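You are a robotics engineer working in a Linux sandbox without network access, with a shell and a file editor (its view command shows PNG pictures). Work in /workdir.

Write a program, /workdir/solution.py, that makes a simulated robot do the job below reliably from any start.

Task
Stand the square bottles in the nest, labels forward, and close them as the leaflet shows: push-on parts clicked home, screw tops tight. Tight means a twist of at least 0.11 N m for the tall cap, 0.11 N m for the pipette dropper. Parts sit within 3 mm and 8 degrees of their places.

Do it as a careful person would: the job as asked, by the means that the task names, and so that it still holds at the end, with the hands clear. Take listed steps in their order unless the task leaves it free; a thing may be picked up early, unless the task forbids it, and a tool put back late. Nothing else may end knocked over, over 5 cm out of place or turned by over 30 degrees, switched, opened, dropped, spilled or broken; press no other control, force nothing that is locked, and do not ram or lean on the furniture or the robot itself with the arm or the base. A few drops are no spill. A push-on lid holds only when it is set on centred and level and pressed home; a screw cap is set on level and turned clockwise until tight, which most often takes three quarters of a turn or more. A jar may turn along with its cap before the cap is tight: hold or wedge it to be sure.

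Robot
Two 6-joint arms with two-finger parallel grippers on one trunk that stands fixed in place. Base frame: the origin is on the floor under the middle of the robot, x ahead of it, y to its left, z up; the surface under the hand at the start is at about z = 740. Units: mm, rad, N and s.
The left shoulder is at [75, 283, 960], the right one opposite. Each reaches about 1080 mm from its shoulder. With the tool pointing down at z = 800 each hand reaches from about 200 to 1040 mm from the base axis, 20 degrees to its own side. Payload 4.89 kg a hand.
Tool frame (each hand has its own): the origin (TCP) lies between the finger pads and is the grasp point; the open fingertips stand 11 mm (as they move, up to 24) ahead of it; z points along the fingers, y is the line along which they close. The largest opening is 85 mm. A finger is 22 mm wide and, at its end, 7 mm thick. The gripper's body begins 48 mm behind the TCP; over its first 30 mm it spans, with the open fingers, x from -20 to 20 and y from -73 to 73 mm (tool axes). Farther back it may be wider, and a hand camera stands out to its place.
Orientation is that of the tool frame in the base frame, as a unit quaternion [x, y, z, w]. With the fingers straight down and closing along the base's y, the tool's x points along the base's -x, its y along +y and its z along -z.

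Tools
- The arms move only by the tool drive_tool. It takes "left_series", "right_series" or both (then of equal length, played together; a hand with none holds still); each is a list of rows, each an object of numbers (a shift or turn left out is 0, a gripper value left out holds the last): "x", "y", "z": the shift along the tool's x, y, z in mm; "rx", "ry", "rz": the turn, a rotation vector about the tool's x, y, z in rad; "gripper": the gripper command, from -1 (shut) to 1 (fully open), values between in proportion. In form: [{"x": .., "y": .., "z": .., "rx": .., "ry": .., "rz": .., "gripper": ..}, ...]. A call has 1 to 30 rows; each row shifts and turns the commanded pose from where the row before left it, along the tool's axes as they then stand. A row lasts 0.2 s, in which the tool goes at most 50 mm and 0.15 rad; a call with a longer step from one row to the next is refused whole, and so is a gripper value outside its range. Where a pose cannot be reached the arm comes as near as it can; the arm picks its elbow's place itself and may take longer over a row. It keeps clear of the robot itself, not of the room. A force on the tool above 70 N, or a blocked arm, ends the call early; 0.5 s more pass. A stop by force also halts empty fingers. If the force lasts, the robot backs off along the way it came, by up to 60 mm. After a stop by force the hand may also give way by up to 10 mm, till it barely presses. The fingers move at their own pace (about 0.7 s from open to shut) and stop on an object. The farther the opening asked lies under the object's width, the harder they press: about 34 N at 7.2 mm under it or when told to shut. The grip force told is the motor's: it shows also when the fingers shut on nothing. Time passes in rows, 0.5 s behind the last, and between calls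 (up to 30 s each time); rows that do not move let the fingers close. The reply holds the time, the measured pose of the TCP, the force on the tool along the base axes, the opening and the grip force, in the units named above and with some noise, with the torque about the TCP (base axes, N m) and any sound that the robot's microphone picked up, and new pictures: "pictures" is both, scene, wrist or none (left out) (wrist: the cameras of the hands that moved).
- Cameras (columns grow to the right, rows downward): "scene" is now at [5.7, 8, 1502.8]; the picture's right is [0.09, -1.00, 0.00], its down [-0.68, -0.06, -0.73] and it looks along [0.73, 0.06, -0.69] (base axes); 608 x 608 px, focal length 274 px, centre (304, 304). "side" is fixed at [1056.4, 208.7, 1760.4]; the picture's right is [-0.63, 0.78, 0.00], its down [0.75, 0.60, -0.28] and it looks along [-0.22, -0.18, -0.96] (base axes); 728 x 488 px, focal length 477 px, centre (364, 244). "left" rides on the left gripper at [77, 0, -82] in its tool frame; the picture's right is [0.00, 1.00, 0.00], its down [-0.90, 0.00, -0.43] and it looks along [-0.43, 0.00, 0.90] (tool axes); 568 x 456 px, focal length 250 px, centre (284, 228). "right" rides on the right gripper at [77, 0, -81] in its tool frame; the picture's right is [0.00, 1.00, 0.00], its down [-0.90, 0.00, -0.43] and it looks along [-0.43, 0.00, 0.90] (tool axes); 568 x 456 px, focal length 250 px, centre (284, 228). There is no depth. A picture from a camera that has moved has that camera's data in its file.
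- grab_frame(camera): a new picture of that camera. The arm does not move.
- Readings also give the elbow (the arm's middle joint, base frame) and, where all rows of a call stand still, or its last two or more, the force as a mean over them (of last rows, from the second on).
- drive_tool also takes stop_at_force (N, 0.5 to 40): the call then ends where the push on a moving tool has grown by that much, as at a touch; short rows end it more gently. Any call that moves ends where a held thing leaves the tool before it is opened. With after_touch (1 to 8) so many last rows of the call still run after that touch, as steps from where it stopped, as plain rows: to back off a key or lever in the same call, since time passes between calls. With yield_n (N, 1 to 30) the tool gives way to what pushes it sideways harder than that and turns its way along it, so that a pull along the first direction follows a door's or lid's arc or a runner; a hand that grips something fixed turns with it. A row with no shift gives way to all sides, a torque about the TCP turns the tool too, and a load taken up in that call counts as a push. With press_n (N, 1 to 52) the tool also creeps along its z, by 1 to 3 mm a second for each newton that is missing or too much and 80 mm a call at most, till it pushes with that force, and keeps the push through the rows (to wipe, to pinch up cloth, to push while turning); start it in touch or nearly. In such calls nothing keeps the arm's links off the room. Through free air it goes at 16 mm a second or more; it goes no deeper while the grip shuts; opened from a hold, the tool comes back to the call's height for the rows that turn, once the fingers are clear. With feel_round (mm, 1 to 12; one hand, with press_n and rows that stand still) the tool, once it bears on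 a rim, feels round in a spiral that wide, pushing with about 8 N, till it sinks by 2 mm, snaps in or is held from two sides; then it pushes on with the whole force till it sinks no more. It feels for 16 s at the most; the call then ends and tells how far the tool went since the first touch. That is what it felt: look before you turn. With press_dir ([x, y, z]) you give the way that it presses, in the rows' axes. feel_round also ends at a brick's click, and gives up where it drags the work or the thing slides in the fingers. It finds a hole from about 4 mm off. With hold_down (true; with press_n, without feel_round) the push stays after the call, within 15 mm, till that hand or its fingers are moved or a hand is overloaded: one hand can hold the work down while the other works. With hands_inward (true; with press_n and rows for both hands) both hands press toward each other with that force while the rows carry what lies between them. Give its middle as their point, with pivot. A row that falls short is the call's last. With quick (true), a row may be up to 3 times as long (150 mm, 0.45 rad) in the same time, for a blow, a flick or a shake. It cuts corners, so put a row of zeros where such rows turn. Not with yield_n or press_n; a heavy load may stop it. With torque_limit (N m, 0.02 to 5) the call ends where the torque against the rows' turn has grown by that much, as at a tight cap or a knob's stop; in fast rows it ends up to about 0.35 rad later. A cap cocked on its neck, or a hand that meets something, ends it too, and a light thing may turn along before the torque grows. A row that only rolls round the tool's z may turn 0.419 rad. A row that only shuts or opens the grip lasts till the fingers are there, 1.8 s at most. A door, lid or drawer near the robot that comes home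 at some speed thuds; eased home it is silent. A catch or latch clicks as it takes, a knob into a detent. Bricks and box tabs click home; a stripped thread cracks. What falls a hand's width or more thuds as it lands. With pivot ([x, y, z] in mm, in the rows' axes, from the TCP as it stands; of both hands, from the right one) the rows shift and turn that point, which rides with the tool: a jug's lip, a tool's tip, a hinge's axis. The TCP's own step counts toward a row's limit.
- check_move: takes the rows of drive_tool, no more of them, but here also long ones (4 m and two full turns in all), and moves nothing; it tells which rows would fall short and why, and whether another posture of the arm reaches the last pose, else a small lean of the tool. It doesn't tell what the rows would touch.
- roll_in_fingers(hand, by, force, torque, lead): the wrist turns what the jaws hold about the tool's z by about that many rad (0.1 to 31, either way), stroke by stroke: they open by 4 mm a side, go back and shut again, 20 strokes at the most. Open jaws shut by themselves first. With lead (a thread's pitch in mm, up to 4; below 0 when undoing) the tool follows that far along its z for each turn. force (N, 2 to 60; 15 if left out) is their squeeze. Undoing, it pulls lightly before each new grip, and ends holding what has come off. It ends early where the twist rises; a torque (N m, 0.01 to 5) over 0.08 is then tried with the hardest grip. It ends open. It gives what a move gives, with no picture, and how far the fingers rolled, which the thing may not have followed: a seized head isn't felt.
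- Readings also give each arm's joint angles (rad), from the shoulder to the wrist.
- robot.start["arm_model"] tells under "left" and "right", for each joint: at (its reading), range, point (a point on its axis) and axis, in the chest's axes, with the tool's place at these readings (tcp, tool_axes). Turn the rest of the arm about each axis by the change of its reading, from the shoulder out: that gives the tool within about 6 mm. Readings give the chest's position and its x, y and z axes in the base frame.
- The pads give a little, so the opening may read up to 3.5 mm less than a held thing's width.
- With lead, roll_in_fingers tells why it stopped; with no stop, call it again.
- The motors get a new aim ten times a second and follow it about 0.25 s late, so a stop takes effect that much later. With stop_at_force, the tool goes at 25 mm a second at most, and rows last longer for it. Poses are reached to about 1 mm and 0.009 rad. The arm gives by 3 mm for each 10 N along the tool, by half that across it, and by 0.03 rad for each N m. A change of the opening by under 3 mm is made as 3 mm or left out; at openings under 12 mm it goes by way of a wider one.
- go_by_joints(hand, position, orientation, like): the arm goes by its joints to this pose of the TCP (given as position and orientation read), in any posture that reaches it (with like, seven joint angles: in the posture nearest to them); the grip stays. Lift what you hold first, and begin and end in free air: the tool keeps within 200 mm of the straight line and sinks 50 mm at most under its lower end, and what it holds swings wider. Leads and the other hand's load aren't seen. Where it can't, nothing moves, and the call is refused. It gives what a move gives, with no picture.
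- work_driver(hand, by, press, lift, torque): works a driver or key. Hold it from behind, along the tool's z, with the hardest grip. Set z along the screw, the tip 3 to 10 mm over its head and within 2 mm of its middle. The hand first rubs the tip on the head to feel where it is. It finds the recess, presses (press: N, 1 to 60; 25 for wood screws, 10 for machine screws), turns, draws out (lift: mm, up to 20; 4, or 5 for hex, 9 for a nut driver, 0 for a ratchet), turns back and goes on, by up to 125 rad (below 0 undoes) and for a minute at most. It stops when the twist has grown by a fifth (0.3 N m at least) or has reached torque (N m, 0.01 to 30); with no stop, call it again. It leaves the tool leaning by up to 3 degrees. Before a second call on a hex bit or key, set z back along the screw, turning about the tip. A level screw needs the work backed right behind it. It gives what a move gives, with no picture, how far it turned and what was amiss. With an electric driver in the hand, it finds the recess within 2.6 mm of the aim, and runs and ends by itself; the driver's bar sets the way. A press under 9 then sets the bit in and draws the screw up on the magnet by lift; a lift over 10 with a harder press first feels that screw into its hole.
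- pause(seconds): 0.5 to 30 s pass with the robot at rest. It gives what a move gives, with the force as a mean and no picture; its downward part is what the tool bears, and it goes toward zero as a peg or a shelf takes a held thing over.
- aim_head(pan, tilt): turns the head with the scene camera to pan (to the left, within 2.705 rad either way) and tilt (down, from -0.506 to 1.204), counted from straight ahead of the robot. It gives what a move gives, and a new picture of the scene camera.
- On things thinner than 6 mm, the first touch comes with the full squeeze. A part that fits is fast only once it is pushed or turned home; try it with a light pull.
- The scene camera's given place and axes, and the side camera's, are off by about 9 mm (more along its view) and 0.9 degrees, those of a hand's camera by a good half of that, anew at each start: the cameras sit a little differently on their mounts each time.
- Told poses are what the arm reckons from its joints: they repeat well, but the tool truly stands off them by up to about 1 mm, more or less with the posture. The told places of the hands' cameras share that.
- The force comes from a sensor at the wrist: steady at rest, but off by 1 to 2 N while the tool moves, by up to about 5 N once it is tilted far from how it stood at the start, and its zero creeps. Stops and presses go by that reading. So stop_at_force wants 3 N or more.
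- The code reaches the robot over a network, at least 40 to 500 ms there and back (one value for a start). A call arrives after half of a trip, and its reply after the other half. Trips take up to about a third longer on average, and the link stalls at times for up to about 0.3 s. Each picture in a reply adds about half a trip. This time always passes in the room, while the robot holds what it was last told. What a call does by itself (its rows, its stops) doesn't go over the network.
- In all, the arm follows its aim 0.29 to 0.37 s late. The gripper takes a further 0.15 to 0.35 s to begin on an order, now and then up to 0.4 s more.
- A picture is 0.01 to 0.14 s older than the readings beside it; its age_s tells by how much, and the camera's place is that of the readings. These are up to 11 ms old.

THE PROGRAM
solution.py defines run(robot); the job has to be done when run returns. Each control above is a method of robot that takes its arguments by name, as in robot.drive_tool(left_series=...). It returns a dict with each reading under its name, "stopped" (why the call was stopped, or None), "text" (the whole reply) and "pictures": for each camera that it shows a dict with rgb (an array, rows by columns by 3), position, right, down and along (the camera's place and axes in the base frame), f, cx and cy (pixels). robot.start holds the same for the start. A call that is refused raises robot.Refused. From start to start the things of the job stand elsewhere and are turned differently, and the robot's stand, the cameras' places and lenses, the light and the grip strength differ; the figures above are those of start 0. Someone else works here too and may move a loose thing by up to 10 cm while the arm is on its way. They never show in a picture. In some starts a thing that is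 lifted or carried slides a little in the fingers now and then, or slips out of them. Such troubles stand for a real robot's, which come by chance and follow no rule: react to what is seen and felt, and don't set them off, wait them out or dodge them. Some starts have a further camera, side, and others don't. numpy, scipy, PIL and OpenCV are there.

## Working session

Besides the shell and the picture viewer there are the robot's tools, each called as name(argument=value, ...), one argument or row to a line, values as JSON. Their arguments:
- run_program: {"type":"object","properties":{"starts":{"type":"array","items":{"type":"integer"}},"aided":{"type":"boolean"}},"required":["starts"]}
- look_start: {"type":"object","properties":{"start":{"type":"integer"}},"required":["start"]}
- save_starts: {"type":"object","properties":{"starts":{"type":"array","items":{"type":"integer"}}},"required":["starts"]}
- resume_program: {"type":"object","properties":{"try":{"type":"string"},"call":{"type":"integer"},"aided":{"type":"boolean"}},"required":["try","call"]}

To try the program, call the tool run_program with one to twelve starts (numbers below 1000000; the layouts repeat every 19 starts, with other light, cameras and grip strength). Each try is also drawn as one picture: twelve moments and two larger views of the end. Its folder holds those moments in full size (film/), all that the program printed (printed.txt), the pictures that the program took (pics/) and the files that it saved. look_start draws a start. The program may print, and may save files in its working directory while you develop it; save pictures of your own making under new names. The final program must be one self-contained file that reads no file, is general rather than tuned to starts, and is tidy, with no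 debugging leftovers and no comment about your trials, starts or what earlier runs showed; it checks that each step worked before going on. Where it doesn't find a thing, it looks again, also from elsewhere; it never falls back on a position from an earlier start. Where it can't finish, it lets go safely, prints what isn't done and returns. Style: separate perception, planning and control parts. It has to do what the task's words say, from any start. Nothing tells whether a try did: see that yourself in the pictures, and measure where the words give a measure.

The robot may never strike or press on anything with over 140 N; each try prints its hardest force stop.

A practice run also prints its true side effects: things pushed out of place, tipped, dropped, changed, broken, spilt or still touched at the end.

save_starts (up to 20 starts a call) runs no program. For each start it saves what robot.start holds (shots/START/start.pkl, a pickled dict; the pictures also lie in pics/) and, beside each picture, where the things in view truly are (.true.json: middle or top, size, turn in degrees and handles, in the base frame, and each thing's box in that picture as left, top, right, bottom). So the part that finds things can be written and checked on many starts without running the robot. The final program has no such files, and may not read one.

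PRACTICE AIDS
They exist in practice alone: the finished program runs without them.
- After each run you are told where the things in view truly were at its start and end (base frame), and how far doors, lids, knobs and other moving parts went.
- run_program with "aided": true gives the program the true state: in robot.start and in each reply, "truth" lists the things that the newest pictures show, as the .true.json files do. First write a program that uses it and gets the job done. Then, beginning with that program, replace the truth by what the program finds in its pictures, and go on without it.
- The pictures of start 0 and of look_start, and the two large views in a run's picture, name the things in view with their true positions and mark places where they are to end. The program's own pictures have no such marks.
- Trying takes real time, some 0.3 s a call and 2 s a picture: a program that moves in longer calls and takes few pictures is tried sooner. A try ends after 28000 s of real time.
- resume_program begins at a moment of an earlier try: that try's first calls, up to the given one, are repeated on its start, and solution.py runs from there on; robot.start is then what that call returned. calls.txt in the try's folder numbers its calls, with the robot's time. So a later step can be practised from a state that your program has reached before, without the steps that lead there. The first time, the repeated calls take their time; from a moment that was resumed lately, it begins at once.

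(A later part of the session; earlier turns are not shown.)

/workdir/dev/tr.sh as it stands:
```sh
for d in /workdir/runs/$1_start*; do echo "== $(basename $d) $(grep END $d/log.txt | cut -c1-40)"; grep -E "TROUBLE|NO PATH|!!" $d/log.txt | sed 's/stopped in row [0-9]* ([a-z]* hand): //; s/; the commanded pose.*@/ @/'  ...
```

run_program(
  starts=[42,44,54,55,56,38,41,46,48,49,50,52],
  aided=true,
)

```text
start 42: the program ran to its end; ended at 1053 s after 323 calls; force stops 0; side effects: none; picture: runs/020_start42/film.png
truly, at the start (base frame, mm): amber square bottle middle [849.0, -263.0, 791.0], turned -112.0 degrees; blue square bottle middle [762.0, -230.0, 791.0], turned -156.0 degrees; green square bottle middle [644.0, -239.0, 791.0], turned 95.0 degrees; drip insert middle [892.0, 110.0, 750.0], turned -141.0 degrees; tall cap middle [853.0, 279.0, 764.0], turned 86.0 degrees; pour spout middle [784.0, 139.0, 761.0], turned -100.0 degrees; dust cap middle [697.0, 219.0, 755.0], turned -24.0 degrees; pipette dropper middle [580.0, 266.0, 762.0], turned -20.0 degrees; closure trial leaflet middle [443.0, -36.0, 873.0], turned 89.0 degrees; stapler middle [740.0, 560.0, 916.0], turned -100.0 degrees; stapler arm middle [740.0, 558.0, 941.0], turned to -0.0 degrees (shut 0.0, open 9.0); cheesecloth middle [670.0, -509.0, 768.0], its own corners [[686.0, -491.0, 749.0], [727.0, -401.0, 744.0], [694.0, -574.0, 770.0], [630.0, -658.0, 741.0]], 21% lying open; bottle nest middle [740.0, -10.0, 766.0], turned 90.0 degrees; marker pen middle [500.0, 560.0, 909.0], turned -170.0 degrees; closure trial board middle [720.0, -10.0, 770.0], turned 90.0 degrees
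truly, at the end (base frame, mm): amber square bottle middle [740.0, -85.0, 805.0], turned 88.0 degrees; blue square bottle middle [740.0, -10.0, 805.0], turned 90.0 degrees; green square bottle middle [740.0, 65.0, 805.0], turned 87.0 degrees; drip insert middle [740.0, -85.0, 851.0], turned -176.0 degrees; tall cap middle [740.0, -85.0, 851.0], turned -36.0 degrees; pour spout middle [740.0, -10.0, 862.0], turned 71.0 degrees; dust cap middle [740.0, -10.0, 887.0], turned 77.0 degrees; pipette dropper middle [740.0, 65.0, 832.0], turned -17.0 degrees; marker pen middle [500.0, 560.0, 909.0], turned -170.0 degrees; stapler arm middle [740.0, 558.0, 941.0], turned to -0.0 degrees (shut 0.0, open 9.0); stapler middle [740.0, 560.0, 916.0], turned -100.0 degrees; PACKED stamp middle [580.0, 780.0, 935.0], turned -90.0 degrees; ink pad middle [460.0, 750.0, 907.0], turned -90.0 degrees; cheesecloth middle [670.0, -509.0, 768.0], its own corners [[686.0, -491.0, 749.0], [727.0, -401.0, 744.0], [694.0, -574.0, 770.0], [630.0, -658.0, 741.0]], 21% lying open; tape dispenser middle [950.0, 550.0, 936.0], turned -90.0 degrees
truly, parts that move: stapler arm turns from 0 (shut) to 9 (open) degrees: -0 at the start, -0 to -0 on the way, -0 at the end
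All three bottles stand in the nest and are closed.

start 44: the program ran to its end; ended at 1070 s after 334 calls; force stops 0; side effects: none; picture: runs/020_start44/film.png
truly, at the start (base frame, mm): amber square bottle middle [844.0, -358.0, 791.0], turned -61.0 degrees; blue square bottle middle [838.0, -271.0, 791.0], turned 28.0 degrees; green square bottle middle [618.0, -117.0, 791.0], turned 26.0 degrees; drip insert middle [889.0, -102.0, 750.0], turned 43.0 degrees; tall cap middle [833.0, 203.0, 764.0], turned 46.0 degrees; pour spout middle [823.0, -110.0, 760.0], turned 120.0 degrees; dust cap middle [846.0, 247.0, 755.0], turned 79.0 degrees; pipette dropper middle [658.0, 246.0, 763.0], turned -109.0 degrees; stapler middle [740.0, 510.0, 916.0], turned -100.0 degrees; stapler arm middle [740.0, 508.0, 941.0], turned to -0.0 degrees (shut 0.0, open 9.0); marker pen middle [500.0, 510.0, 909.0], turned -170.0 degrees; closure trial leaflet middle [446.0, -25.0, 873.0], turned 91.0 degrees; bottle nest middle [740.0, -60.0, 766.0], turned 90.0 degrees; closure trial board middle [720.0, -60.0, 770.0], turned 90.0 degrees; tape dispenser middle [950.0, 500.0, 936.0], turned -90.0 degrees
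truly, at the end (base frame, mm): amber square bottle middle [740.0, -135.0, 805.0], turned 90.0 degrees; blue square bottle middle [740.0, -60.0, 805.0], turned 90.0 degrees; green square bottle middle [740.0, 15.0, 805.0], turned 91.0 degrees; drip insert middle [740.0, -135.0, 851.0], turned -73.0 degrees; tall cap middle [740.0, -135.0, 851.0], turned -74.0 degrees; pour spout middle [740.0, -60.0, 862.0], turned -124.0 degrees; dust cap middle [740.0, -60.0, 887.0], turned 83.0 degrees; pipette dropper middle [740.0, 15.0, 832.0], turned -45.0 degrees; marker pen middle [500.0, 510.0, 909.0], turned -170.0 degrees; stapler arm middle [740.0, 508.0, 941.0], turned to -0.0 degrees (shut 0.0, open 9.0); stapler middle [740.0, 510.0, 916.0], turned -100.0 degrees; PACKED stamp middle [580.0, 730.0, 935.0], turned -90.0 degrees; ink pad middle [460.0, 700.0, 907.0], turned -90.0 degrees; cheesecloth middle [670.0, -559.0, 768.0], its own corners [[686.0, -541.0, 749.0], [727.0, -451.0, 744.0], [694.0, -624.0, 770.0], [630.0, -708.0, 741.0]], 21% lying open; tape dispenser middle [950.0, 500.0, 936.0], turned -90.0 degrees
truly, parts that move: stapler arm turns from 0 (shut) to 9 (open) degrees: -0 at the start, -0 to -0 on the way, -0 at the end
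All three bottles stand in the nest and are closed.

start 54: the program ran to its end; ended at 1100 s after 352 calls; force stops 0; side effects: none; picture: runs/020_start54/film.png
truly, at the start (base frame, mm): amber square bottle middle [758.0, -275.0, 791.0], turned -162.0 degrees; blue square bottle middle [852.0, -217.0, 791.0], turned -30.0 degrees; green square bottle middle [653.0, -56.0, 791.0], turned -40.0 degrees; drip insert middle [885.0, 95.0, 749.0], turned 9.0 degrees; tall cap middle [717.0, 337.0, 764.0], turned -118.0 degrees; pour spout middle [872.0, 191.0, 752.0], turned -146.0 degrees; dust cap middle [797.0, 398.0, 747.0], turned -93.0 degrees; pipette dropper middle [639.0, 382.0, 754.0], turned 54.0 degrees; stapler middle [740.0, 610.0, 916.0], turned -100.0 degrees; stapler arm middle [740.0, 608.0, 941.0], turned to -0.0 degrees (shut 0.0, open 9.0); marker pen middle [500.0, 610.0, 909.0], turned -170.0 degrees; closure trial leaflet middle [459.0, 44.0, 873.0], turned 90.0 degrees; cheesecloth middle [670.0, -459.0, 768.0], its own corners [[686.0, -441.0, 749.0], [727.0, -351.0, 744.0], [694.0, -524.0, 770.0], [630.0, -608.0, 741.0]], 21% lying open; tape dispenser middle [950.0, 600.0, 936.0], turned -90.0 degrees; bottle nest middle [740.0, 40.0, 766.0], turned 90.0 degrees; closure trial board middle [720.0, 40.0, 770.0], turned 90.0 degrees
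truly, at the end (base frame, mm): amber square bottle middle [740.0, -35.0, 805.0], turned 87.0 degrees; blue square bottle middle [741.0, 39.0, 805.0], turned 90.0 degrees; green square bottle middle [664.0, -17.0, 791.0], turned -13.0 degrees; drip insert middle [740.0, -35.0, 851.0], turned -165.0 degrees; tall cap middle [740.0, -35.0, 851.0], turned 119.0 degrees; pour spout middle [741.0, 39.0, 862.0], turned 53.0 degrees; dust cap middle [741.0, 39.0, 887.0], turned -136.0 degrees; pipette dropper middle [639.0, 382.0, 754.0], turned 54.0 degrees; marker pen middle [500.0, 610.0, 909.0], turned -170.0 degrees; stapler arm middle [740.0, 608.0, 941.0], turned to -0.0 degrees (shut 0.0, open 9.0); stapler middle [740.0, 610.0, 916.0], turned -100.0 degrees; ink pad middle [460.0, 800.0, 907.0], turned -90.0 degrees; PACKED stamp middle [580.0, 830.0, 935.0], turned -90.0 degrees; cheesecloth middle [670.0, -459.0, 768.0], its own corners [[686.0, -441.0, 749.0], [727.0, -351.0, 744.0], [694.0, -524.0, 770.0], [630.0, -608.0, 741.0]], 21% lying open; tape dispenser middle [950.0, 600.0, 936.0], turned -90.0 degrees
truly, parts that move: stapler arm turns from 0 (shut) to 9 (open) degrees: -0 at the start, -0 to -0 on the way, -0 at the end
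Not done: the green bottle; stopped in row 4 (right hand): the arm was blocked (forearm on something outside); the commanded pose is now the measured one.
Not done: the pipette dropper; it was not begun.

start 55: the program ran to its end; ended at 1337 s after 402 calls; force stops 0; side effects: none; picture: runs/020_start55/film.png
truly, at the start (base frame, mm): amber square bottle middle [919.0, -183.0, 758.0], turned -177.0 degrees; blue square bottle middle [797.0, -336.0, 791.0], turned 114.0 degrees; green square bottle middle [622.0, 19.0, 791.0], turned -118.0 degrees; drip insert middle [813.0, -40.0, 759.0], turned 30.0 degrees; tall cap middle [778.0, 234.0, 764.0], turned -80.0 degrees; pour spout middle [894.0, -106.0, 752.0], turned 142.0 degrees; dust cap middle [681.0, 256.0, 755.0], turned 82.0 degrees; pipette dropper middle [578.0, 235.0, 754.0], turned 110.0 degrees; marker pen middle [500.0, 510.0, 909.0], turned -170.0 degrees; stapler arm middle [740.0, 508.0, 941.0], turned to -0.0 degrees (shut 0.0, open 9.0); stapler middle [740.0, 510.0, 916.0], turned -100.0 degrees; closure trial leaflet middle [448.0, -98.0, 873.0], turned 86.0 degrees; ink pad middle [460.0, 700.0, 907.0], turned -90.0 degrees; PACKED stamp middle [580.0, 730.0, 935.0], turned -90.0 degrees; tape dispenser middle [950.0, 500.0, 936.0], turned -90.0 degrees; bottle nest middle [740.0, -60.0, 766.0], turned 90.0 degrees
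truly, at the end (base frame, mm): amber square bottle middle [740.0, -135.0, 805.0], turned 90.0 degrees; blue square bottle middle [740.0, -60.0, 805.0], turned 90.0 degrees; green square bottle middle [740.0, 15.0, 805.0], turned 91.0 degrees; drip insert middle [740.0, -135.0, 851.0], turned 143.0 degrees; tall cap middle [740.0, -135.0, 851.0], turned -155.0 degrees; pour spout middle [740.0, -60.0, 862.0], turned 25.0 degrees; dust cap middle [740.0, -60.0, 887.0], turned 53.0 degrees; pipette dropper middle [740.0, 15.0, 832.0], turned 166.0 degrees; marker pen middle [500.0, 510.0, 909.0], turned -170.0 degrees; stapler arm middle [740.0, 508.0, 941.0], turned to -0.0 degrees (shut 0.0, open 9.0); stapler middle [740.0, 510.0, 916.0], turned -100.0 degrees; PACKED stamp middle [580.0, 730.0, 935.0], turned -90.0 degrees; ink pad middle [460.0, 700.0, 907.0], turned -90.0 degrees; cheesecloth middle [670.0, -559.0, 768.0], its own corners [[686.0, -541.0, 749.0], [727.0, -451.0, 744.0], [694.0, -624.0, 770.0], [630.0, -708.0, 741.0]], 21% lying open; tape dispenser middle [950.0, 500.0, 936.0], turned -90.0 degrees
truly, parts that move: stapler arm turns from 0 (shut) to 9 (open) degrees: -0 at the start, -0 to -0 on the way, -0 at the end
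All three bottles stand in the nest and are closed.

start 56: the program ran to its end; ended at 1033 s after 338 calls; force stops 0; side effects: none; picture: runs/020_start56/film.png
truly, at the start (base frame, mm): amber square bottle middle [796.0, -198.0, 791.0], turned -140.0 degrees; blue square bottle middle [785.0, -91.0, 791.0], turned -15.0 degrees; green square bottle middle [577.0, -189.0, 791.0], turned -112.0 degrees; drip insert middle [769.0, -3.0, 758.0], turned 36.0 degrees; tall cap middle [545.0, 372.0, 764.0], turned 140.0 degrees; pour spout middle [837.0, 184.0, 752.0], turned -50.0 degrees; dust cap middle [743.0, 288.0, 755.0], turned 9.0 degrees; pipette dropper middle [741.0, 417.0, 754.0], turned -157.0 degrees; stapler middle [690.0, 660.0, 916.0], turned -100.0 degrees; stapler arm middle [690.0, 658.0, 941.0], turned to -0.0 degrees (shut 0.0, open 9.0); closure trial leaflet middle [408.0, -32.0, 873.0], turned 90.0 degrees; tape dispenser middle [900.0, 650.0, 936.0], turned -90.0 degrees; bottle nest middle [690.0, 90.0, 766.0], turned 90.0 degrees; cheesecloth middle [620.0, -409.0, 768.0], its own corners [[636.0, -391.0, 749.0], [677.0, -301.0, 744.0], [644.0, -474.0, 770.0], [580.0, -558.0, 741.0]], 21% lying open; closure trial board middle [670.0, 90.0, 770.0], turned 90.0 degrees
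truly, at the end (base frame, mm): amber square bottle middle [691.0, 15.0, 805.0], turned 90.0 degrees; blue square bottle middle [691.0, 90.0, 805.0], turned 90.0 degrees; green square bottle middle [690.0, 165.0, 805.0], turned 88.0 degrees; drip insert middle [691.0, 15.0, 851.0], turned -69.0 degrees; tall cap middle [691.0, 15.0, 851.0], turned 19.0 degrees; pour spout middle [691.0, 90.0, 862.0], turned 71.0 degrees; dust cap middle [691.0, 90.0, 887.0], turned 82.0 degrees; pipette dropper middle [690.0, 165.0, 832.0], turned -1.0 degrees; stapler arm middle [690.0, 658.0, 941.0], turned to -0.0 degrees (shut 0.0, open 9.0); stapler middle [690.0, 660.0, 916.0], turned -100.0 degrees; marker pen middle [450.0, 660.0, 909.0], turned -170.0 degrees; cheesecloth middle [620.0, -409.0, 768.0], its own corners [[636.0, -391.0, 749.0], [677.0, -301.0, 744.0], [644.0, -474.0, 770.0], [580.0, -558.0, 741.0]], 21% lying open; tape dispenser middle [900.0, 650.0, 936.0], turned -90.0 degrees
truly, parts that move: stapler arm turns from 0 (shut) to 9 (open) degrees: -0 at the start, -0 to -0 on the way, -0 at the end
All three bottles stand in the nest and are closed.

start 38: the program ran to its end; ended at 1276 s after 372 calls; force stops 0; side effects: none; picture: runs/020_start38/film.png
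truly, at the start (base frame, mm): amber square bottle middle [811.0, -212.0, 791.0], turned 176.0 degrees; blue square bottle middle [895.0, -218.0, 791.0], turned -27.0 degrees; green square bottle middle [713.0, -23.0, 791.0], turned 64.0 degrees; drip insert middle [922.0, -74.0, 749.0], turned -24.0 degrees; tall cap middle [935.0, 196.0, 754.0], turned 90.0 degrees; pour spout middle [925.0, 31.0, 752.0], turned -76.0 degrees; dust cap middle [682.0, 297.0, 755.0], turned 11.0 degrees; pipette dropper middle [685.0, 173.0, 762.0], turned 56.0 degrees; closure trial leaflet middle [496.0, -95.0, 873.0], turned 94.0 degrees; marker pen middle [550.0, 560.0, 909.0], turned -170.0 degrees; bottle nest middle [790.0, -10.0, 766.0], turned 90.0 degrees; closure trial board middle [770.0, -10.0, 770.0], turned 90.0 degrees; cheesecloth middle [720.0, -509.0, 768.0], its own corners [[736.0, -491.0, 749.0], [777.0, -401.0, 744.0], [744.0, -574.0, 770.0], [680.0, -658.0, 741.0]], 21% lying open; stapler middle [790.0, 560.0, 916.0], turned -100.0 degrees; stapler arm middle [790.0, 558.0, 941.0], turned to -0.0 degrees (shut 0.0, open 9.0)
truly, at the end (base frame, mm): amber square bottle middle [790.0, -85.0, 805.0], turned 91.0 degrees; blue square bottle middle [791.0, -10.0, 805.0], turned 90.0 degrees; green square bottle middle [790.0, 65.0, 805.0], turned 88.0 degrees; drip insert middle [790.0, -85.0, 851.0], turned -83.0 degrees; tall cap middle [790.0, -85.0, 851.0], turned -13.0 degrees; pour spout middle [791.0, -10.0, 862.0], turned -101.0 degrees; dust cap middle [791.0, -10.0, 887.0], turned -56.0 degrees; pipette dropper middle [790.0, 65.0, 832.0], turned -32.0 degrees; marker pen middle [550.0, 560.0, 909.0], turned -170.0 degrees; stapler arm middle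 [790.0, 558.0, 941.0], turned to -0.0 degrees (shut 0.0, open 9.0); stapler middle [790.0, 560.0, 916.0], turned -100.0 degrees; ink pad middle [510.0, 750.0, 907.0], turned -90.0 degrees; PACKED stamp middle [630.0, 780.0, 935.0], turned -90.0 degrees; cheesecloth middle [720.0, -509.0, 768.0], its own corners [[736.0, -491.0, 749.0], [777.0, -401.0, 744.0], [744.0, -574.0, 770.0], [680.0, -658.0, 741.0]], 21% lying open
truly, parts that move: stapler arm turns from 0 (shut) to 9 (open) degrees: -0 at the start, -0 to -0 on the way, -0 at the end
All three bottles stand in the nest and are closed.

start 41: the program ran to its end; ended at 1280 s after 393 calls; force stops 0; side effects: none; picture: runs/020_start41/film.png
truly, at the start (base frame, mm): amber square bottle middle [879.0, -193.0, 791.0], turned 20.0 degrees; blue square bottle middle [814.0, -157.0, 791.0], turned -147.0 degrees; green square bottle middle [676.0, -18.0, 791.0], turned 91.0 degrees; drip insert middle [924.0, -9.0, 749.0], turned -178.0 degrees; tall cap middle [816.0, 264.0, 764.0], turned -130.0 degrees; pour spout middle [940.0, 46.0, 752.0], turned -88.0 degrees; dust cap middle [652.0, 213.0, 755.0], turned 165.0 degrees; pipette dropper middle [628.0, 306.0, 763.0], turned 49.0 degrees; stapler middle [790.0, 610.0, 916.0], turned -100.0 degrees; marker pen middle [550.0, 610.0, 909.0], turned -170.0 degrees; stapler arm middle [790.0, 608.0, 941.0], turned to -0.0 degrees (shut 0.0, open 9.0); closure trial leaflet middle [499.0, -4.0, 873.0], turned 90.0 degrees; tape dispenser middle [1000.0, 600.0, 936.0], turned -90.0 degrees; bottle nest middle [790.0, 40.0, 766.0], turned 90.0 degrees; closure trial board middle [770.0, 40.0, 770.0], turned 90.0 degrees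; cheesecloth middle [720.0, -459.0, 768.0], its own corners [[736.0, -441.0, 749.0], [777.0, -351.0, 744.0], [744.0, -524.0, 770.0], [680.0, -608.0, 741.0]], 21% lying open
truly, at the end (base frame, mm): amber square bottle middle [790.0, -35.0, 805.0], turned 88.0 degrees; blue square bottle middle [791.0, 39.0, 805.0], turned 90.0 degrees; green square bottle middle [790.0, 115.0, 805.0], turned 88.0 degrees; drip insert middle [790.0, -35.0, 851.0], turned -127.0 degrees; tall cap middle [790.0, -35.0, 851.0], turned 117.0 degrees; pour spout middle [791.0, 39.0, 862.0], turned 142.0 degrees; dust cap middle [791.0, 39.0, 887.0], turned 95.0 degrees; pipette dropper middle [790.0, 115.0, 832.0], turned -3.0 degrees; marker pen middle [550.0, 610.0, 909.0], turned -170.0 degrees; stapler arm middle [790.0, 608.0, 941.0], turned to -0.0 degrees (shut 0.0, open 9.0); stapler middle [790.0, 610.0, 916.0], turned -100.0 degrees; ink pad middle [510.0, 800.0, 907.0], turned -90.0 degrees; PACKED stamp middle [630.0, 830.0, 935.0], turned -90.0 degrees; cheesecloth middle [720.0, -459.0, 768.0], its own corners [[736.0, -441.0, 749.0], [777.0, -351.0, 744.0], [744.0, -524.0, 770.0], [680.0, -608.0, 741.0]], 21% lying open
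truly, parts that move: stapler arm turns from 0 (shut) to 9 (open) degrees: -0 at the start, -0 to -0 on the way, -0 at the end
All three bottles stand in the nest and are closed.

start 46: the program ran to its end; ended at 1002 s after 329 calls; force stops 0; side effects: none; picture: runs/020_start46/film.png
truly, at the start (base frame, mm): amber square bottle middle [902.0, -337.0, 758.0], turned 99.0 degrees; blue square bottle middle [782.0, -257.0, 791.0], turned -54.0 degrees; green square bottle middle [708.0, -162.0, 791.0], turned 171.0 degrees; drip insert middle [952.0, 32.0, 758.0], turned 43.0 degrees; tall cap middle [683.0, 201.0, 764.0], turned 154.0 degrees; pour spout middle [951.0, 111.0, 760.0], turned 126.0 degrees; dust cap middle [765.0, 230.0, 755.0], turned 50.0 degrees; pipette dropper middle [807.0, 351.0, 763.0], turned -2.0 degrees; closure trial leaflet middle [548.0, -10.0, 873.0], turned 91.0 degrees; marker pen middle [600.0, 610.0, 909.0], turned -170.0 degrees; cheesecloth middle [770.0, -459.0, 768.0], its own corners [[786.0, -441.0, 749.0], [827.0, -351.0, 744.0], [794.0, -524.0, 770.0], [730.0, -608.0, 741.0]], 21% lying open; bottle nest middle [840.0, 40.0, 766.0], turned 90.0 degrees; closure trial board middle [820.0, 40.0, 770.0], turned 90.0 degrees; stapler middle [840.0, 610.0, 916.0], turned -100.0 degrees
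truly, at the end (base frame, mm): amber square bottle middle [840.0, -36.0, 805.0], turned 88.0 degrees; blue square bottle middle [841.0, 39.0, 805.0], turned 90.0 degrees; green square bottle middle [840.0, 115.0, 805.0], turned 91.0 degrees; drip insert middle [840.0, -36.0, 851.0], turned 77.0 degrees; tall cap middle [840.0, -36.0, 851.0], turned 62.0 degrees; pour spout middle [841.0, 39.0, 862.0], turned 66.0 degrees; dust cap middle [841.0, 39.0, 887.0], turned 99.0 degrees; pipette dropper middle [840.0, 115.0, 832.0], turned -14.0 degrees; marker pen middle [600.0, 610.0, 909.0], turned -170.0 degrees; stapler arm middle [840.0, 608.0, 941.0], turned to -0.0 degrees (shut 0.0, open 9.0); ink pad middle [560.0, 800.0, 907.0], turned -90.0 degrees; stapler middle [840.0, 610.0, 916.0], turned -100.0 degrees; PACKED stamp middle [680.0, 830.0, 935.0], turned -90.0 degrees; cheesecloth middle [770.0, -459.0, 768.0], its own corners [[786.0, -441.0, 749.0], [827.0, -351.0, 744.0], [794.0, -524.0, 770.0], [730.0, -608.0, 741.0]], 21% lying open
truly, parts that move: stapler arm turns from 0 (shut) to 9 (open) degrees: -0 at the start, -0 to -0 on the way, -0 at the end
All three bottles stand in the nest and are closed.

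start 48: the program ran to its end; ended at 1127 s after 343 calls; force stops 0; side effects: none; picture: runs/020_start48/film.png
truly, at the start (base frame, mm): amber square bottle middle [794.0, -248.0, 791.0], turned 73.0 degrees; blue square bottle middle [793.0, -162.0, 791.0], turned -104.0 degrees; green square bottle middle [556.0, -99.0, 791.0], turned 84.0 degrees; drip insert middle [844.0, 127.0, 750.0], turned 110.0 degrees; tall cap middle [565.0, 303.0, 764.0], turned 30.0 degrees; pour spout middle [794.0, -66.0, 760.0], turned -79.0 degrees; dust cap middle [632.0, 289.0, 755.0], turned -168.0 degrees; pipette dropper middle [672.0, 368.0, 755.0], turned 87.0 degrees; cheesecloth middle [620.0, -459.0, 768.0], its own corners [[636.0, -440.0, 749.0], [677.0, -351.0, 744.0], [644.0, -523.0, 770.0], [580.0, -607.0, 741.0]], 21% lying open; marker pen middle [450.0, 610.0, 909.0], turned -170.0 degrees; stapler middle [690.0, 610.0, 916.0], turned -100.0 degrees; stapler arm middle [690.0, 609.0, 941.0], turned to -0.0 degrees (shut 0.0, open 9.0); closure trial leaflet middle [403.0, 68.0, 873.0], turned 90.0 degrees; bottle nest middle [690.0, 40.0, 766.0], turned 90.0 degrees; closure trial board middle [670.0, 40.0, 770.0], turned 90.0 degrees
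truly, at the end (base frame, mm): amber square bottle middle [690.0, -35.0, 805.0], turned 90.0 degrees; blue square bottle middle [691.0, 40.0, 805.0], turned 90.0 degrees; green square bottle middle [690.0, 115.0, 805.0], turned 88.0 degrees; drip insert middle [690.0, -35.0, 851.0], turned -111.0 degrees; tall cap middle [690.0, -35.0, 851.0], turned -92.0 degrees; pour spout middle [691.0, 40.0, 862.0], turned -109.0 degrees; dust cap middle [691.0, 40.0, 887.0], turned 39.0 degrees; pipette dropper middle [690.0, 115.0, 832.0], turned -31.0 degrees; stapler arm middle [690.0, 609.0, 941.0], turned to -0.0 degrees (shut 0.0, open 9.0); marker pen middle [450.0, 610.0, 909.0], turned -170.0 degrees; stapler middle [690.0, 610.0, 916.0], turned -100.0 degrees; cheesecloth middle [620.0, -459.0, 768.0], its own corners [[636.0, -440.0, 749.0], [677.0, -351.0, 744.0], [644.0, -523.0, 770.0], [580.0, -607.0, 741.0]], 21% lying open; tape dispenser middle [900.0, 600.0, 936.0], turned -90.0 degrees
truly, parts that move: stapler arm turns from 0 (shut) to 9 (open) degrees: -0 at the start, -0 to -0 on the way, -0 at the end
All three bottles stand in the nest and are closed.

start 49: the program ran to its end; ended at 1189 s after 398 calls; force stops 0; side effects: none; picture: runs/020_start49/film.png
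truly, at the start (base frame, mm): amber square bottle middle [703.0, -489.0, 764.0], turned -180.0 degrees; blue square bottle middle [957.0, -373.0, 758.0], turned -172.0 degrees; green square bottle middle [713.0, -121.0, 791.0], turned -85.0 degrees; drip insert middle [872.0, -75.0, 759.0], turned -148.0 degrees; tall cap middle [703.0, 183.0, 764.0], turned -169.0 degrees; pour spout middle [900.0, -23.0, 760.0], turned -133.0 degrees; dust cap middle [889.0, 95.0, 755.0], turned 36.0 degrees; pipette dropper middle [805.0, 187.0, 762.0], turned -70.0 degrees; stapler middle [790.0, 460.0, 916.0], turned -100.0 degrees; stapler arm middle [790.0, 459.0, 941.0], turned to -0.0 degrees (shut 0.0, open 9.0); marker pen middle [550.0, 460.0, 909.0], turned -170.0 degrees; closure trial leaflet middle [505.0, -181.0, 873.0], turned 93.0 degrees; cheesecloth middle [719.0, -610.0, 766.0], its own corners [[736.0, -590.0, 749.0], [787.0, -509.0, 745.0], [743.0, -675.0, 769.0], [679.0, -758.0, 741.0]], 21% lying open; tape dispenser middle [1000.0, 450.0, 936.0], turned -90.0 degrees; bottle nest middle [790.0, -110.0, 766.0], turned 90.0 degrees; closure trial board middle [770.0, -110.0, 770.0], turned 90.0 degrees
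truly, at the end (base frame, mm): amber square bottle middle [790.0, -185.0, 805.0], turned 90.0 degrees; blue square bottle middle [791.0, -111.0, 805.0], turned 90.0 degrees; green square bottle middle [790.0, -34.0, 805.0], turned 89.0 degrees; drip insert middle [790.0, -185.0, 851.0], turned -86.0 degrees; tall cap middle [790.0, -185.0, 851.0], turned 73.0 degrees; pour spout middle [791.0, -111.0, 862.0], turned 62.0 degrees; dust cap middle [791.0, -111.0, 887.0], turned -90.0 degrees; pipette dropper middle [790.0, -34.0, 832.0], turned 75.0 degrees; marker pen middle [550.0, 460.0, 909.0], turned -170.0 degrees; ink pad middle [510.0, 650.0, 907.0], turned -90.0 degrees; PACKED stamp middle [630.0, 680.0, 935.0], turned -90.0 degrees; stapler arm middle [790.0, 459.0, 941.0], turned to -0.0 degrees (shut 0.0, open 9.0); stapler middle [790.0, 460.0, 916.0], turned -100.0 degrees; cheesecloth middle [719.0, -609.0, 767.0], its own corners [[736.0, -591.0, 749.0], [787.0, -509.0, 745.0], [743.0, -674.0, 769.0], [679.0, -758.0, 741.0]], 21% lying open; closure trial leaflet middle [486.0, -198.0, 873.0], turned 90.0 degrees
truly, parts that move: stapler arm turns from 0 (shut) to 9 (open) degrees: -0 at the start, -0 to -0 on the way, -0 at the end
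All three bottles stand in the nest and are closed.

start 50: the program ran to its end; ended at 1081 s after 357 calls; force stops 0; side effects: none; picture: runs/020_start50/film.png
truly, at the start (base frame, mm): amber square bottle middle [906.0, -235.0, 791.0], turned -154.0 degrees; blue square bottle middle [980.0, -331.0, 758.0], turned 157.0 degrees; green square bottle middle [701.0, -349.0, 791.0], turned -57.0 degrees; drip insert middle [873.0, -15.0, 758.0], turned 2.0 degrees; tall cap middle [676.0, 198.0, 764.0], turned 49.0 degrees; pour spout middle [884.0, -146.0, 760.0], turned -72.0 degrees; dust cap middle [898.0, 285.0, 747.0], turned 115.0 degrees; pipette dropper middle [877.0, 124.0, 763.0], turned 72.0 degrees; closure trial leaflet middle [506.0, -51.0, 873.0], turned 87.0 degrees; marker pen middle [550.0, 510.0, 909.0], turned -170.0 degrees; bottle nest middle [790.0, -60.0, 766.0], turned 90.0 degrees; closure trial board middle [770.0, -60.0, 770.0], turned 90.0 degrees; cheesecloth middle [720.0, -559.0, 768.0], its own corners [[736.0, -541.0, 749.0], [777.0, -451.0, 744.0], [744.0, -624.0, 770.0], [680.0, -708.0, 741.0]], 21% lying open; stapler middle [790.0, 510.0, 916.0], turned -100.0 degrees; stapler arm middle [790.0, 508.0, 941.0], turned to -0.0 degrees (shut 0.0, open 9.0)
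truly, at the end (base frame, mm): amber square bottle middle [790.0, -135.0, 805.0], turned 90.0 degrees; blue square bottle middle [790.0, -60.0, 805.0], turned 90.0 degrees; green square bottle middle [790.0, 15.0, 805.0], turned 89.0 degrees; drip insert middle [790.0, -135.0, 851.0], turned -89.0 degrees; tall cap middle [790.0, -135.0, 851.0], turned -72.0 degrees; pour spout middle [790.0, -59.0, 862.0], turned -124.0 degrees; dust cap middle [790.0, -59.0, 887.0], turned -96.0 degrees; pipette dropper middle [790.0, 15.0, 832.0], turned -45.0 degrees; marker pen middle [550.0, 510.0, 909.0], turned -170.0 degrees; ink pad middle [510.0, 700.0, 907.0], turned -90.0 degrees; stapler arm middle [790.0, 508.0, 941.0], turned to -0.0 degrees (shut 0.0, open 9.0); PACKED stamp middle [630.0, 730.0, 935.0], turned -90.0 degrees; stapler middle [790.0, 510.0, 916.0], turned -100.0 degrees; cheesecloth middle [720.0, -559.0, 768.0], its own corners [[736.0, -541.0, 749.0], [777.0, -451.0, 744.0], [744.0, -624.0, 770.0], [680.0, -708.0, 741.0]], 21% lying open
truly, parts that move: stapler arm turns from 0 (shut) to 9 (open) degrees: -0 at the start, -0 to -0 on the way, -0 at the end
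All three bottles stand in the nest and are closed.

start 52: the program ran to its end; ended at 1297 s after 404 calls; force stops 0; side effects: none; picture: runs/020_start52/film.png
truly, at the start (base frame, mm): amber square bottle middle [919.0, -432.0, 758.0], turned -171.0 degrees; blue square bottle middle [940.0, -232.0, 791.0], turned -148.0 degrees; green square bottle middle [689.0, -152.0, 791.0], turned 62.0 degrees; drip insert middle [978.0, -150.0, 750.0], turned -97.0 degrees; tall cap middle [841.0, 240.0, 764.0], turned 81.0 degrees; pour spout middle [999.0, 5.0, 753.0], turned -31.0 degrees; dust cap middle [867.0, 195.0, 755.0], turned 49.0 degrees; pipette dropper middle [750.0, 301.0, 754.0], turned -69.0 degrees; closure trial leaflet middle [551.0, -49.0, 873.0], turned 89.0 degrees; marker pen middle [600.0, 510.0, 909.0], turned -170.0 degrees; cheesecloth middle [770.0, -559.0, 768.0], its own corners [[786.0, -541.0, 749.0], [827.0, -451.0, 744.0], [794.0, -624.0, 770.0], [730.0, -708.0, 741.0]], 21% lying open
truly, at the end (base frame, mm): amber square bottle middle [840.0, -135.0, 805.0], turned 90.0 degrees; blue square bottle middle [841.0, -60.0, 805.0], turned 90.0 degrees; green square bottle middle [840.0, 15.0, 805.0], turned 91.0 degrees; drip insert middle [840.0, -135.0, 851.0], turned -144.0 degrees; tall cap middle [840.0, -135.0, 851.0], turned -99.0 degrees; pour spout middle [841.0, -60.0, 862.0], turned 19.0 degrees; dust cap middle [841.0, -60.0, 887.0], turned -61.0 degrees; pipette dropper middle [840.0, 15.0, 832.0], turned 136.0 degrees; marker pen middle [600.0, 510.0, 909.0], turned -170.0 degrees; ink pad middle [560.0, 700.0, 907.0], turned -90.0 degrees; PACKED stamp middle [680.0, 730.0, 935.0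], turned -90.0 degrees; stapler arm middle [840.0, 508.0, 941.0], turned to -0.0 degrees (shut 0.0, open 9.0); stapler middle [840.0, 510.0, 916.0], turned -100.0 degrees; cheesecloth middle [770.0, -559.0, 768.0], its own corners [[786.0, -541.0, 749.0], [827.0, -451.0, 744.0], [794.0, -624.0, 770.0], [730.0, -708.0, 741.0]], 21% lying open
truly, parts that move: stapler arm turns from 0 (shut) to 9 (open) degrees: -0 at the start, -0 to -0 on the way, -0 at the end
All three bottles stand in the nest and are closed.
```

```bash
cd /workdir; bash dev/tr.sh 020
```

```text
== 020_start38 #372 END real 1250 cpu 68 {}
  #221 !! the right tool went since the first touch: [-1.5, 2.1, 0.3]
== 020_start41 #393 END real 1259 cpu 69 {}
  #119 !! the left tool went since the first touch: [0.0, -1.4, -0.3]
  #250 !! the held thing left the tool; the commanded pose is now the measured one
  #250 TROUBLE the held thing left the tool @ ['set_in', '_carry_to', 'reach', 'go', 'follow']
  #350 TROUBLE it sits askew in the fingers @ ['set_in', '_replan']
  #379 !! the left tool went since the first touch: [-0.1, 0.2, -7.1] it sank and bears again, or is held from two sides; the commanded pose
== 020_start42 #323 END real 1068 cpu 59 {}
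  #110 !! the held thing left the tool; the commanded pose is now the measured one
  #110 TROUBLE the held thing left the tool @ ['set_in', '_carry_to', 'reach', 'go', 'follow']
  #210 !! the left tool went since the first touch: [-2.2, -1.3, -0.1]
  #309 !! the left tool went since the first touch: [0.8, 0.7, -7.8] it sank and bears again, or is held from two sides; the commanded pose 
== 020_start44 #334 END real 1071 cpu 62 {}
  #199 !! the left tool went since the first touch: [-1.8, -0.8, -0.1]
== 020_start46 #329 END real 992 cpu 57 {}
  #317 !! the left tool went since the first touch: [0.5, -0.2, -7.7] it sank and bears again, or is held from two sides; the commanded pose
== 020_start48 #343 END real 1101 cpu 67 {}
  #223 TROUBLE the fingers met something on the way in @ ['pick', '_close_in']
  #311 TROUBLE it is no longer where it was @ ['pick']
== 020_start49 #398 END real 1175 cpu 72 {}
  #67 TROUBLE it is no longer where it was @ ['pick']
  #232 !! the right upper arm leant on something, up to 13 N touch
  #233 !! the right upper arm leant on something, up to 5 N
  #234 !! the right upper arm leant on something, up to 12 N
  #237 !! the right upper arm leant on something, up to 10 N
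  #238 !! the right upper arm leant on something, up to 8 N
== 020_start50 #357 END real 1070 cpu 65 {}
  #77 TROUBLE it is no longer where it was @ ['pick']
== 020_start52 #404 END real 1238 cpu 65 {}
  #391 !! the left tool went since the first touch: [0.2, 0.5, -7.0] it sank and bears again, or is held from two sides; the commanded pose 
== 020_start54 #352 END real 1068 cpu 79 {'green bottle
  #54 NO PATH left
  #111 !! the held thing left the tool; the commanded pose is now the measured one
  #111 TROUBLE the held thing left the tool @ ['set_in', '_carry_to', 'reach', 'go', 'follow']
  #143 !! the right forearm leant on something, up to 74 N stops so far: 1 the arm was blocked (forearm on something outside); the commanded
  #143 TROUBLE the arm was blocked (forearm on something outside) @ ['locate', 'inspect', 'another_view', 'look', '<genexpr>', 'go', 'follow
  #144 !! the right forearm leant on something, up to 75 N stops so far: 2 the arm was blocked (forearm on something outside); the commanded
  #144 TROUBLE the arm was blocked (forearm on something outside) @ ['locate', 'inspect', 'another_view', 'look', '<genexpr>', 'go', 'follow
  #145 !! the right forearm leant on something, up to 73 N stops so far: 3 the arm was blocked (forearm on something outside); the commanded
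  #145 TROUBLE the arm was blocked (forearm on something outside) @ ['locate', 'inspect', 'another_view', 'look', '<genexpr>', 'go', 'follow
  #146 !! the right forearm leant on something, up to 74 N stops so far: 4 the arm was blocked (forearm on something outside); the commanded
  #146 TROUBLE the arm was blocked (forearm on something outside) @ ['locate', 'inspect', 'another_view', 'look', '<genexpr>', 'go', 'follow
  #147 !! the right forearm leant on something, up to 69 N stops so far: 5 the arm was blocked (forearm on something outside); the commanded
  #147 TROUBLE the arm was blocked (forearm on something outside) @ ['locate', 'inspect', 'another_view', 'look', '<genexpr>', 'go', 'follow
  #148 !! the right forearm leant on something, up to 72 N stops so far: 6 the arm was blocked (forearm on something outside); the commanded
  #148 TROUBLE the arm was blocked (forearm on something outside) @ ['locate', 'inspect', 'another_view', 'look', '<genexpr>', 'go', 'follow
  #149 !! the right forearm leant on something, up to 74 N stops so far: 7 the arm was blocked (forearm on something outside); the commanded
  #149 TROUBLE the arm was blocked (forearm on something outside) @ ['locate', 'inspect', 'another_view', 'look', '<genexpr>', 'go', 'follow
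  #150 !! the right forearm leant on something, up to 72 N stops so far: 8 the arm was blocked (forearm on something outside); the commanded
  #150 TROUBLE the arm was blocked (forearm on something outside) @ ['locate', 'inspect', 'another_view', 'look', '<genexpr>', 'go', 'follow
  #151 !! the right forearm leant on something, up to 72 N stops so far: 9 the arm was blocked (forearm on something outside); the commanded
  #151 TROUBLE the arm was blocked (forearm on something outside) @ ['locate', 'inspect', 'another_view', 'look', '<genexpr>', 'go', 'follow
  #152 !! the right forearm leant on something, up to 73 N stops so far: 10 the arm was blocked (forearm on something outside); the commande
  #152 TROUBLE the arm was blocked (forearm on something outside) @ ['locate', 'inspect', 'another_view', 'look', '<genexpr>', 'go', 'follow
  #153 !! the right forearm leant on something, up to 76 N stops so far: 11 the arm was blocked (forearm on something outside); the commande
  #153 TROUBLE the arm was blocked (forearm on something outside) @ ['locate', 'inspect', 'another_view', 'look', '<genexpr>', 'go', 'follow
  #154 !! the right forearm leant on something, up to 74 N stops so far: 12 the arm was blocked (forearm on something outside); the commande
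  #154 TROUBLE the arm was blocked (forearm on something outside) @ ['locate', 'inspect', 'another_view', 'look', '<genexpr>', 'go', 'follow
  #155 !! the right forearm leant on something, up to 77 N stops so far: 13 the arm was blocked (forearm on something outside); the commande
  #155 TROUBLE the arm was blocked (forearm on something outside) @ ['locate', 'inspect', 'another_view', 'look', '<genexpr>', 'go', 'follow
  #156 !! the right forearm leant on something, up to 76 N stops so far: 14 the arm was blocked (forearm on something outside); the commande
  #156 TROUBLE the arm was blocked (forearm on something outside) @ ['locate', 'inspect', 'another_view', 'look', '<genexpr>', 'go', 'follow
  #157 !! the right forearm leant on something, up to 74 N stops so far: 15 the arm was blocked (forearm on something outside); the commande
  #157 TROUBLE the arm was blocked (forearm on something outside) @ ['locate', 'inspect', 'another_view', 'look', '<genexpr>', 'go', 'follow
  #158 !! the right forearm leant on something, up to 75 N stops so far: 16 the arm was blocked (forearm on something outside); the commande
  #158 TROUBLE the arm was blocked (forearm on something outside) @ ['locate', 'inspect', 'another_view', 'look', '<genexpr>', 'go', 'follow
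  #159 !! the right forearm leant on something, up to 73 N stops so far: 17 the arm was blocked (forearm on something outside); the commande
  #159 TROUBLE the arm was blocked (forearm on something outside) @ ['locate', 'inspect', 'another_view', 'look', '<genexpr>', 'go', 'follow
  #160 !! the right forearm leant on something, up to 72 N stops so far: 18 the arm was blocked (forearm on something outside); the commande
  #160 TROUBLE the arm was blocked (forearm on something outside) @ ['locate', 'inspect', 'another_view', 'look', '<genexpr>', 'go', 'follow
  #161 !! the right forearm leant on something, up to 72 N stops so far: 19 the arm was blocked (forearm on something outside); the commande
  #161 TROUBLE the arm was blocked (forearm on something outside) @ ['locate', 'inspect', 'another_view', 'look', '<genexpr>', 'go', 'follow
  #162 !! the right forearm leant on something, up to 74 N stops so far: 20 the arm was blocked (forearm on something outside); the commande
  #162 TROUBLE the arm was blocked (forearm on something outside) @ ['locate', 'inspect', 'another_view', 'look', '<genexpr>', 'go', 'follow
  #163 !! the right forearm leant on something, up to 72 N stops so far: 21 the arm was blocked (forearm on something outside); the commande
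  #163 TROUBLE the arm was blocked (forearm on something outside) @ ['locate', 'inspect', 'another_view', 'look', '<genexpr>', 'go', 'follow
  #164 !! the right forearm leant on something, up to 19 N stops so far: 21
  #165 !! stops so far: 21 x10
  #178 !! stops so far: 21 touch
  #179 !! stops so far: 21 x5
  #185 !! the right forearm leant on something, up to 30 N stops so far: 22 the arm was blocked; the commanded pose is now the measured one
  #185 TROUBLE the arm was blocked @ ['locate', 'inspect', 'another_view', 'look', '<genexpr>', 'go', 'follow']
  #186 !! stops so far: 22 x15
  #206 !! stops so far: 22 touch
  #207 !! stops so far: 22 x6
  #215 !! stops so far: 22 touch
  #216 !! heard: snap stops so far: 22
  #217 !! stops so far: 22 x16
  #238 !! stops so far: 22 touch
  #239 !! stops so far: 22 x25
  #272 !! stops so far: 22 touch
  #273 !! stops so far: 22 x6
  #281 !! stops so far: 22 touch
  #282 !! stops so far: 22
  #283 !! heard: snap stops so far: 22
  #284 !! stops so far: 22 x14
  #301 !! stops so far: 22 touch
  #302 !! stops so far: 22 x18
  #325 !! stops so far: 22 touch
  #326 !! stops so far: 22 x7
  #335 !! stops so far: 22 touch
  #336 !! heard: snap stops so far: 22
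  #337 !! stops so far: 22 x3
  #341 !! the right forearm leant on something, up to 74 N stops so far: 23 the arm was blocked (forearm on something outside); the commande
  #341 TROUBLE the arm was blocked (forearm on something outside) @ ['locate', 'inspect', 'another_view', 'look', '<genexpr>', 'go', 'follow
  #342 !! the right forearm leant on something, up to 76 N stops so far: 24 the arm was blocked (forearm on something outside); the commande
  #342 TROUBLE the arm was blocked (forearm on something outside) @ ['locate', 'inspect', 'another_view', 'look', '<genexpr>', 'go', 'follow
  #343 !! the right forearm leant on something, up to 102 N stops so far: 25 the arm was blocked (forearm on something outside); the command
  #343 TROUBLE the arm was blocked (forearm on something outside) @ ['locate', 'inspect', 'another_view', 'look', '<genexpr>', 'go', 'follow
  #344 !! the right forearm leant on something, up to 72 N stops so far: 26 the arm was blocked (forearm on something outside); the commande
  #344 TROUBLE the arm was blocked (forearm on something outside) @ ['locate', 'inspect', 'another_view', 'look', '<genexpr>', 'go', 'follow
  #345 !! the right forearm leant on something, up to 72 N stops so far: 27 the arm was blocked (forearm on something outside); the commande
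  #345 TROUBLE the arm was blocked (forearm on something outside) @ ['locate', 'inspect', 'another_view', 'look', '<genexpr>', 'go', 'follow
  #346 !! the right forearm leant on something, up to 70 N stops so far: 28 the arm was blocked (forearm on something outside); the commande
  #346 TROUBLE the arm was blocked (forearm on something outside) @ ['locate', 'inspect', 'another_view', 'look', '<genexpr>', 'go', 'follow
  #347 !! the right forearm leant on something, up to 70 N stops so far: 29 the arm was blocked (forearm on something outside); the commande
  #347 TROUBLE the arm was blocked (forearm on something outside) @ ['locate', 'inspect', 'another_view', 'look', '<genexpr>', 'go', 'follow
  #348 !! the right forearm leant on something, up to 72 N stops so far: 30 the arm was blocked (forearm on something outside); the commande
  #348 TROUBLE the arm was blocked (forearm on something outside) @ ['locate', 'inspect', 'another_view', 'look', '<genexpr>', 'go', 'follow
  #349 !! the right forearm leant on something, up to 72 N stops so far: 31 the arm was blocked (forearm on something outside); the commande
  #349 TROUBLE the arm was blocked (forearm on something outside) @ ['locate', 'inspect', 'another_view', 'look', '<genexpr>', 'go', 'follow
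  #350 !! the right forearm leant on something, up to 70 N stops so far: 32 the arm was blocked (forearm on something outside); the commande
  #350 TROUBLE the arm was blocked (forearm on something outside) @ ['locate', 'inspect', 'another_view', 'look', '<genexpr>', 'go', 'follow
  #351 !! the right forearm leant on something, up to 75 N stops so far: 33 the arm was blocked (forearm on something outside); the commande
  #351 TROUBLE the arm was blocked (forearm on something outside) @ ['locate', 'inspect', 'another_view', 'look', '<genexpr>', 'go', 'follow
  #352 !! the right forearm leant on something, up to 11 N stops so far: 33
== 020_start55 #402 END real 1317 cpu 91 {}
  #331 NO PATH left x2
  #331 TROUBLE there is no free path @ ['set_in', '_carry_to', 'reach']
  #346 !! the left forearm leant on something, up to 75 N stops so far: 1 the arm was blocked (forearm on something outside); the commanded 
  #347 !! stops so far: 1
  #347 TROUBLE the fingers met something on the way in @ ['pick', '_close_in']
  #348 !! stops so far: 1 x13
  #364 !! stops so far: 1 touch
  #365 !! stops so far: 1 x19
  #389 !! stops so far: 1 touch
  #390 !! the right tool went since the first touch: [-1.2, -1.1, -0.3] stops so far: 1
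  #391 !! stops so far: 1 x9
== 020_start56 #338 END real 1005 cpu 63 {}
  #305 TROUBLE it is no longer where it was @ ['pick']
```

```bash
cd /workdir; grep -n "BEGIN green" runs/020_start54/log.txt | head -3; awk '/BEGIN green/{c++} c>=1&&c<=3' runs/020_start54/log.txt | sed 's/  */ /g; s/\[ /[/g' | cut -c1-200 | head -40; grep survey runs/020_start54/log.txt runs/020_start49/log.txt
```

```text
32:#94 BEGIN green bottle real 321 cpu 36 sim 290
40:#111 BEGIN green bottle real 362 cpu 38 sim 348
50:#143 BEGIN green bottle real 462 cpu 53 sim 460
#94 BEGIN green bottle real 321 cpu 36 sim 290
#98 seen green n1 s0.55 at [653.2 -56.3 789.8] tilt 1 d [-0.1 -0.5 -0.3] 1° err [0.2 -0.3 -1.2] 0
#100 seen green n1 s0.62 at [653.2 -56. 789.5] tilt 0 d [-0. 0.3 -0.3] 1° err [0.2 -0. -1.5] 0
#100 plan left final lean 0 waist [0. 0. 29.1] w 37/52 c2 goal [741. 115. 761.] z [0. 0. -1.]
#105 pre green n1 s0.78 at [653.5 -56.4 789.4] tilt 0 d [0.3 -0.4 -0.1] 0° err [0.5 -0.4 -1.6] 0
#109 shut [-0.1 0.1 0.3]: F [0.4 0.2 0.2] w 36.7 | 
#111 !! stopped in row 14 (left hand): the held thing left the tool; the commanded pose is now the measured one
#111 TROUBLE stopped in row 14 (left hand): the held thing left the tool; the commanded pose is now the measured one @ ['set_in', '_carry_to', 'reach', 'go', 'follow']
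#111 BEGIN green bottle real 362 cpu 38 sim 348
#140 leads green bottle [664. -17. 790.] 0.42 [663.0, -17.0, 791.0]
#140 leads dust cap [797. 398. 746.] 0.55 [797.0, 398.0, 747.0]
#140 leads pipette dropper [640. 383. 753.] 0.38 [704. -25. 761.] 0.09 [863. 185. 751.] 0.04 [639.0, 382.0, 754.0]
#140 leads pour spout [873. 192. 751.] 0.36 [566. 6. 751.] 0.10 [699. -24. 759.] 0.08 [872.0, 191.0, 752.0]
#140 leads tall cap [718. 337. 764.] 0.56 [650. -370. 755.] 0.11 [567. -15. 753.] 0.05 [717.0, 337.0, 764.0]
#140 leads drip insert [885. 95. 749.] 0.60 [719. -363. 748.] 0.25 [541. -159. 749.] 0.18 [885.0, 95.0, 749.0]
#142 seen green n1 s0.54 at [663.9 -17. 789.8] tilt 1 d [0.1 -0.4 0.1] 2° err [0.9 -0. -1.2] 0
#143 !! the right forearm leant on something, up to 74 N stops so far: 1 stopped in row 16 (right hand): the arm was blocked (forearm on something outside); the commanded pose is now the measured one
#143 TROUBLE stopped in row 16 (right hand): the arm was blocked (forearm on something outside); the commanded pose is now the measured one @ ['locate', 'inspect', 'another_view', 'look', '<genexpr>',
#143 BEGIN green bottle real 462 cpu 53 sim 460
#144 !! the right forearm leant on something, up to 75 N stops so far: 2 stopped in row 3 (right hand): the arm was blocked (forearm on something outside); the commanded pose is now the measured one
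#144 TROUBLE stopped in row 3 (right hand): the arm was blocked (forearm on something outside); the commanded pose is now the measured one @ ['locate', 'inspect', 'another_view', 'look', '<genexpr>', 
runs/020_start54/log.txt:#42 survey [720.5  40.1 738.8] [ 0.2 -0.7  1.1] leaflet [426.4  44.3 825.2] 0.4803340816531353
runs/020_start49/log.txt:#42 survey [ 769.8 -110.1  740.1] [ 0.6 -0.  -1.4] leaflet [ 527.2 -180.1  874.6] 0.6505626233399856
```

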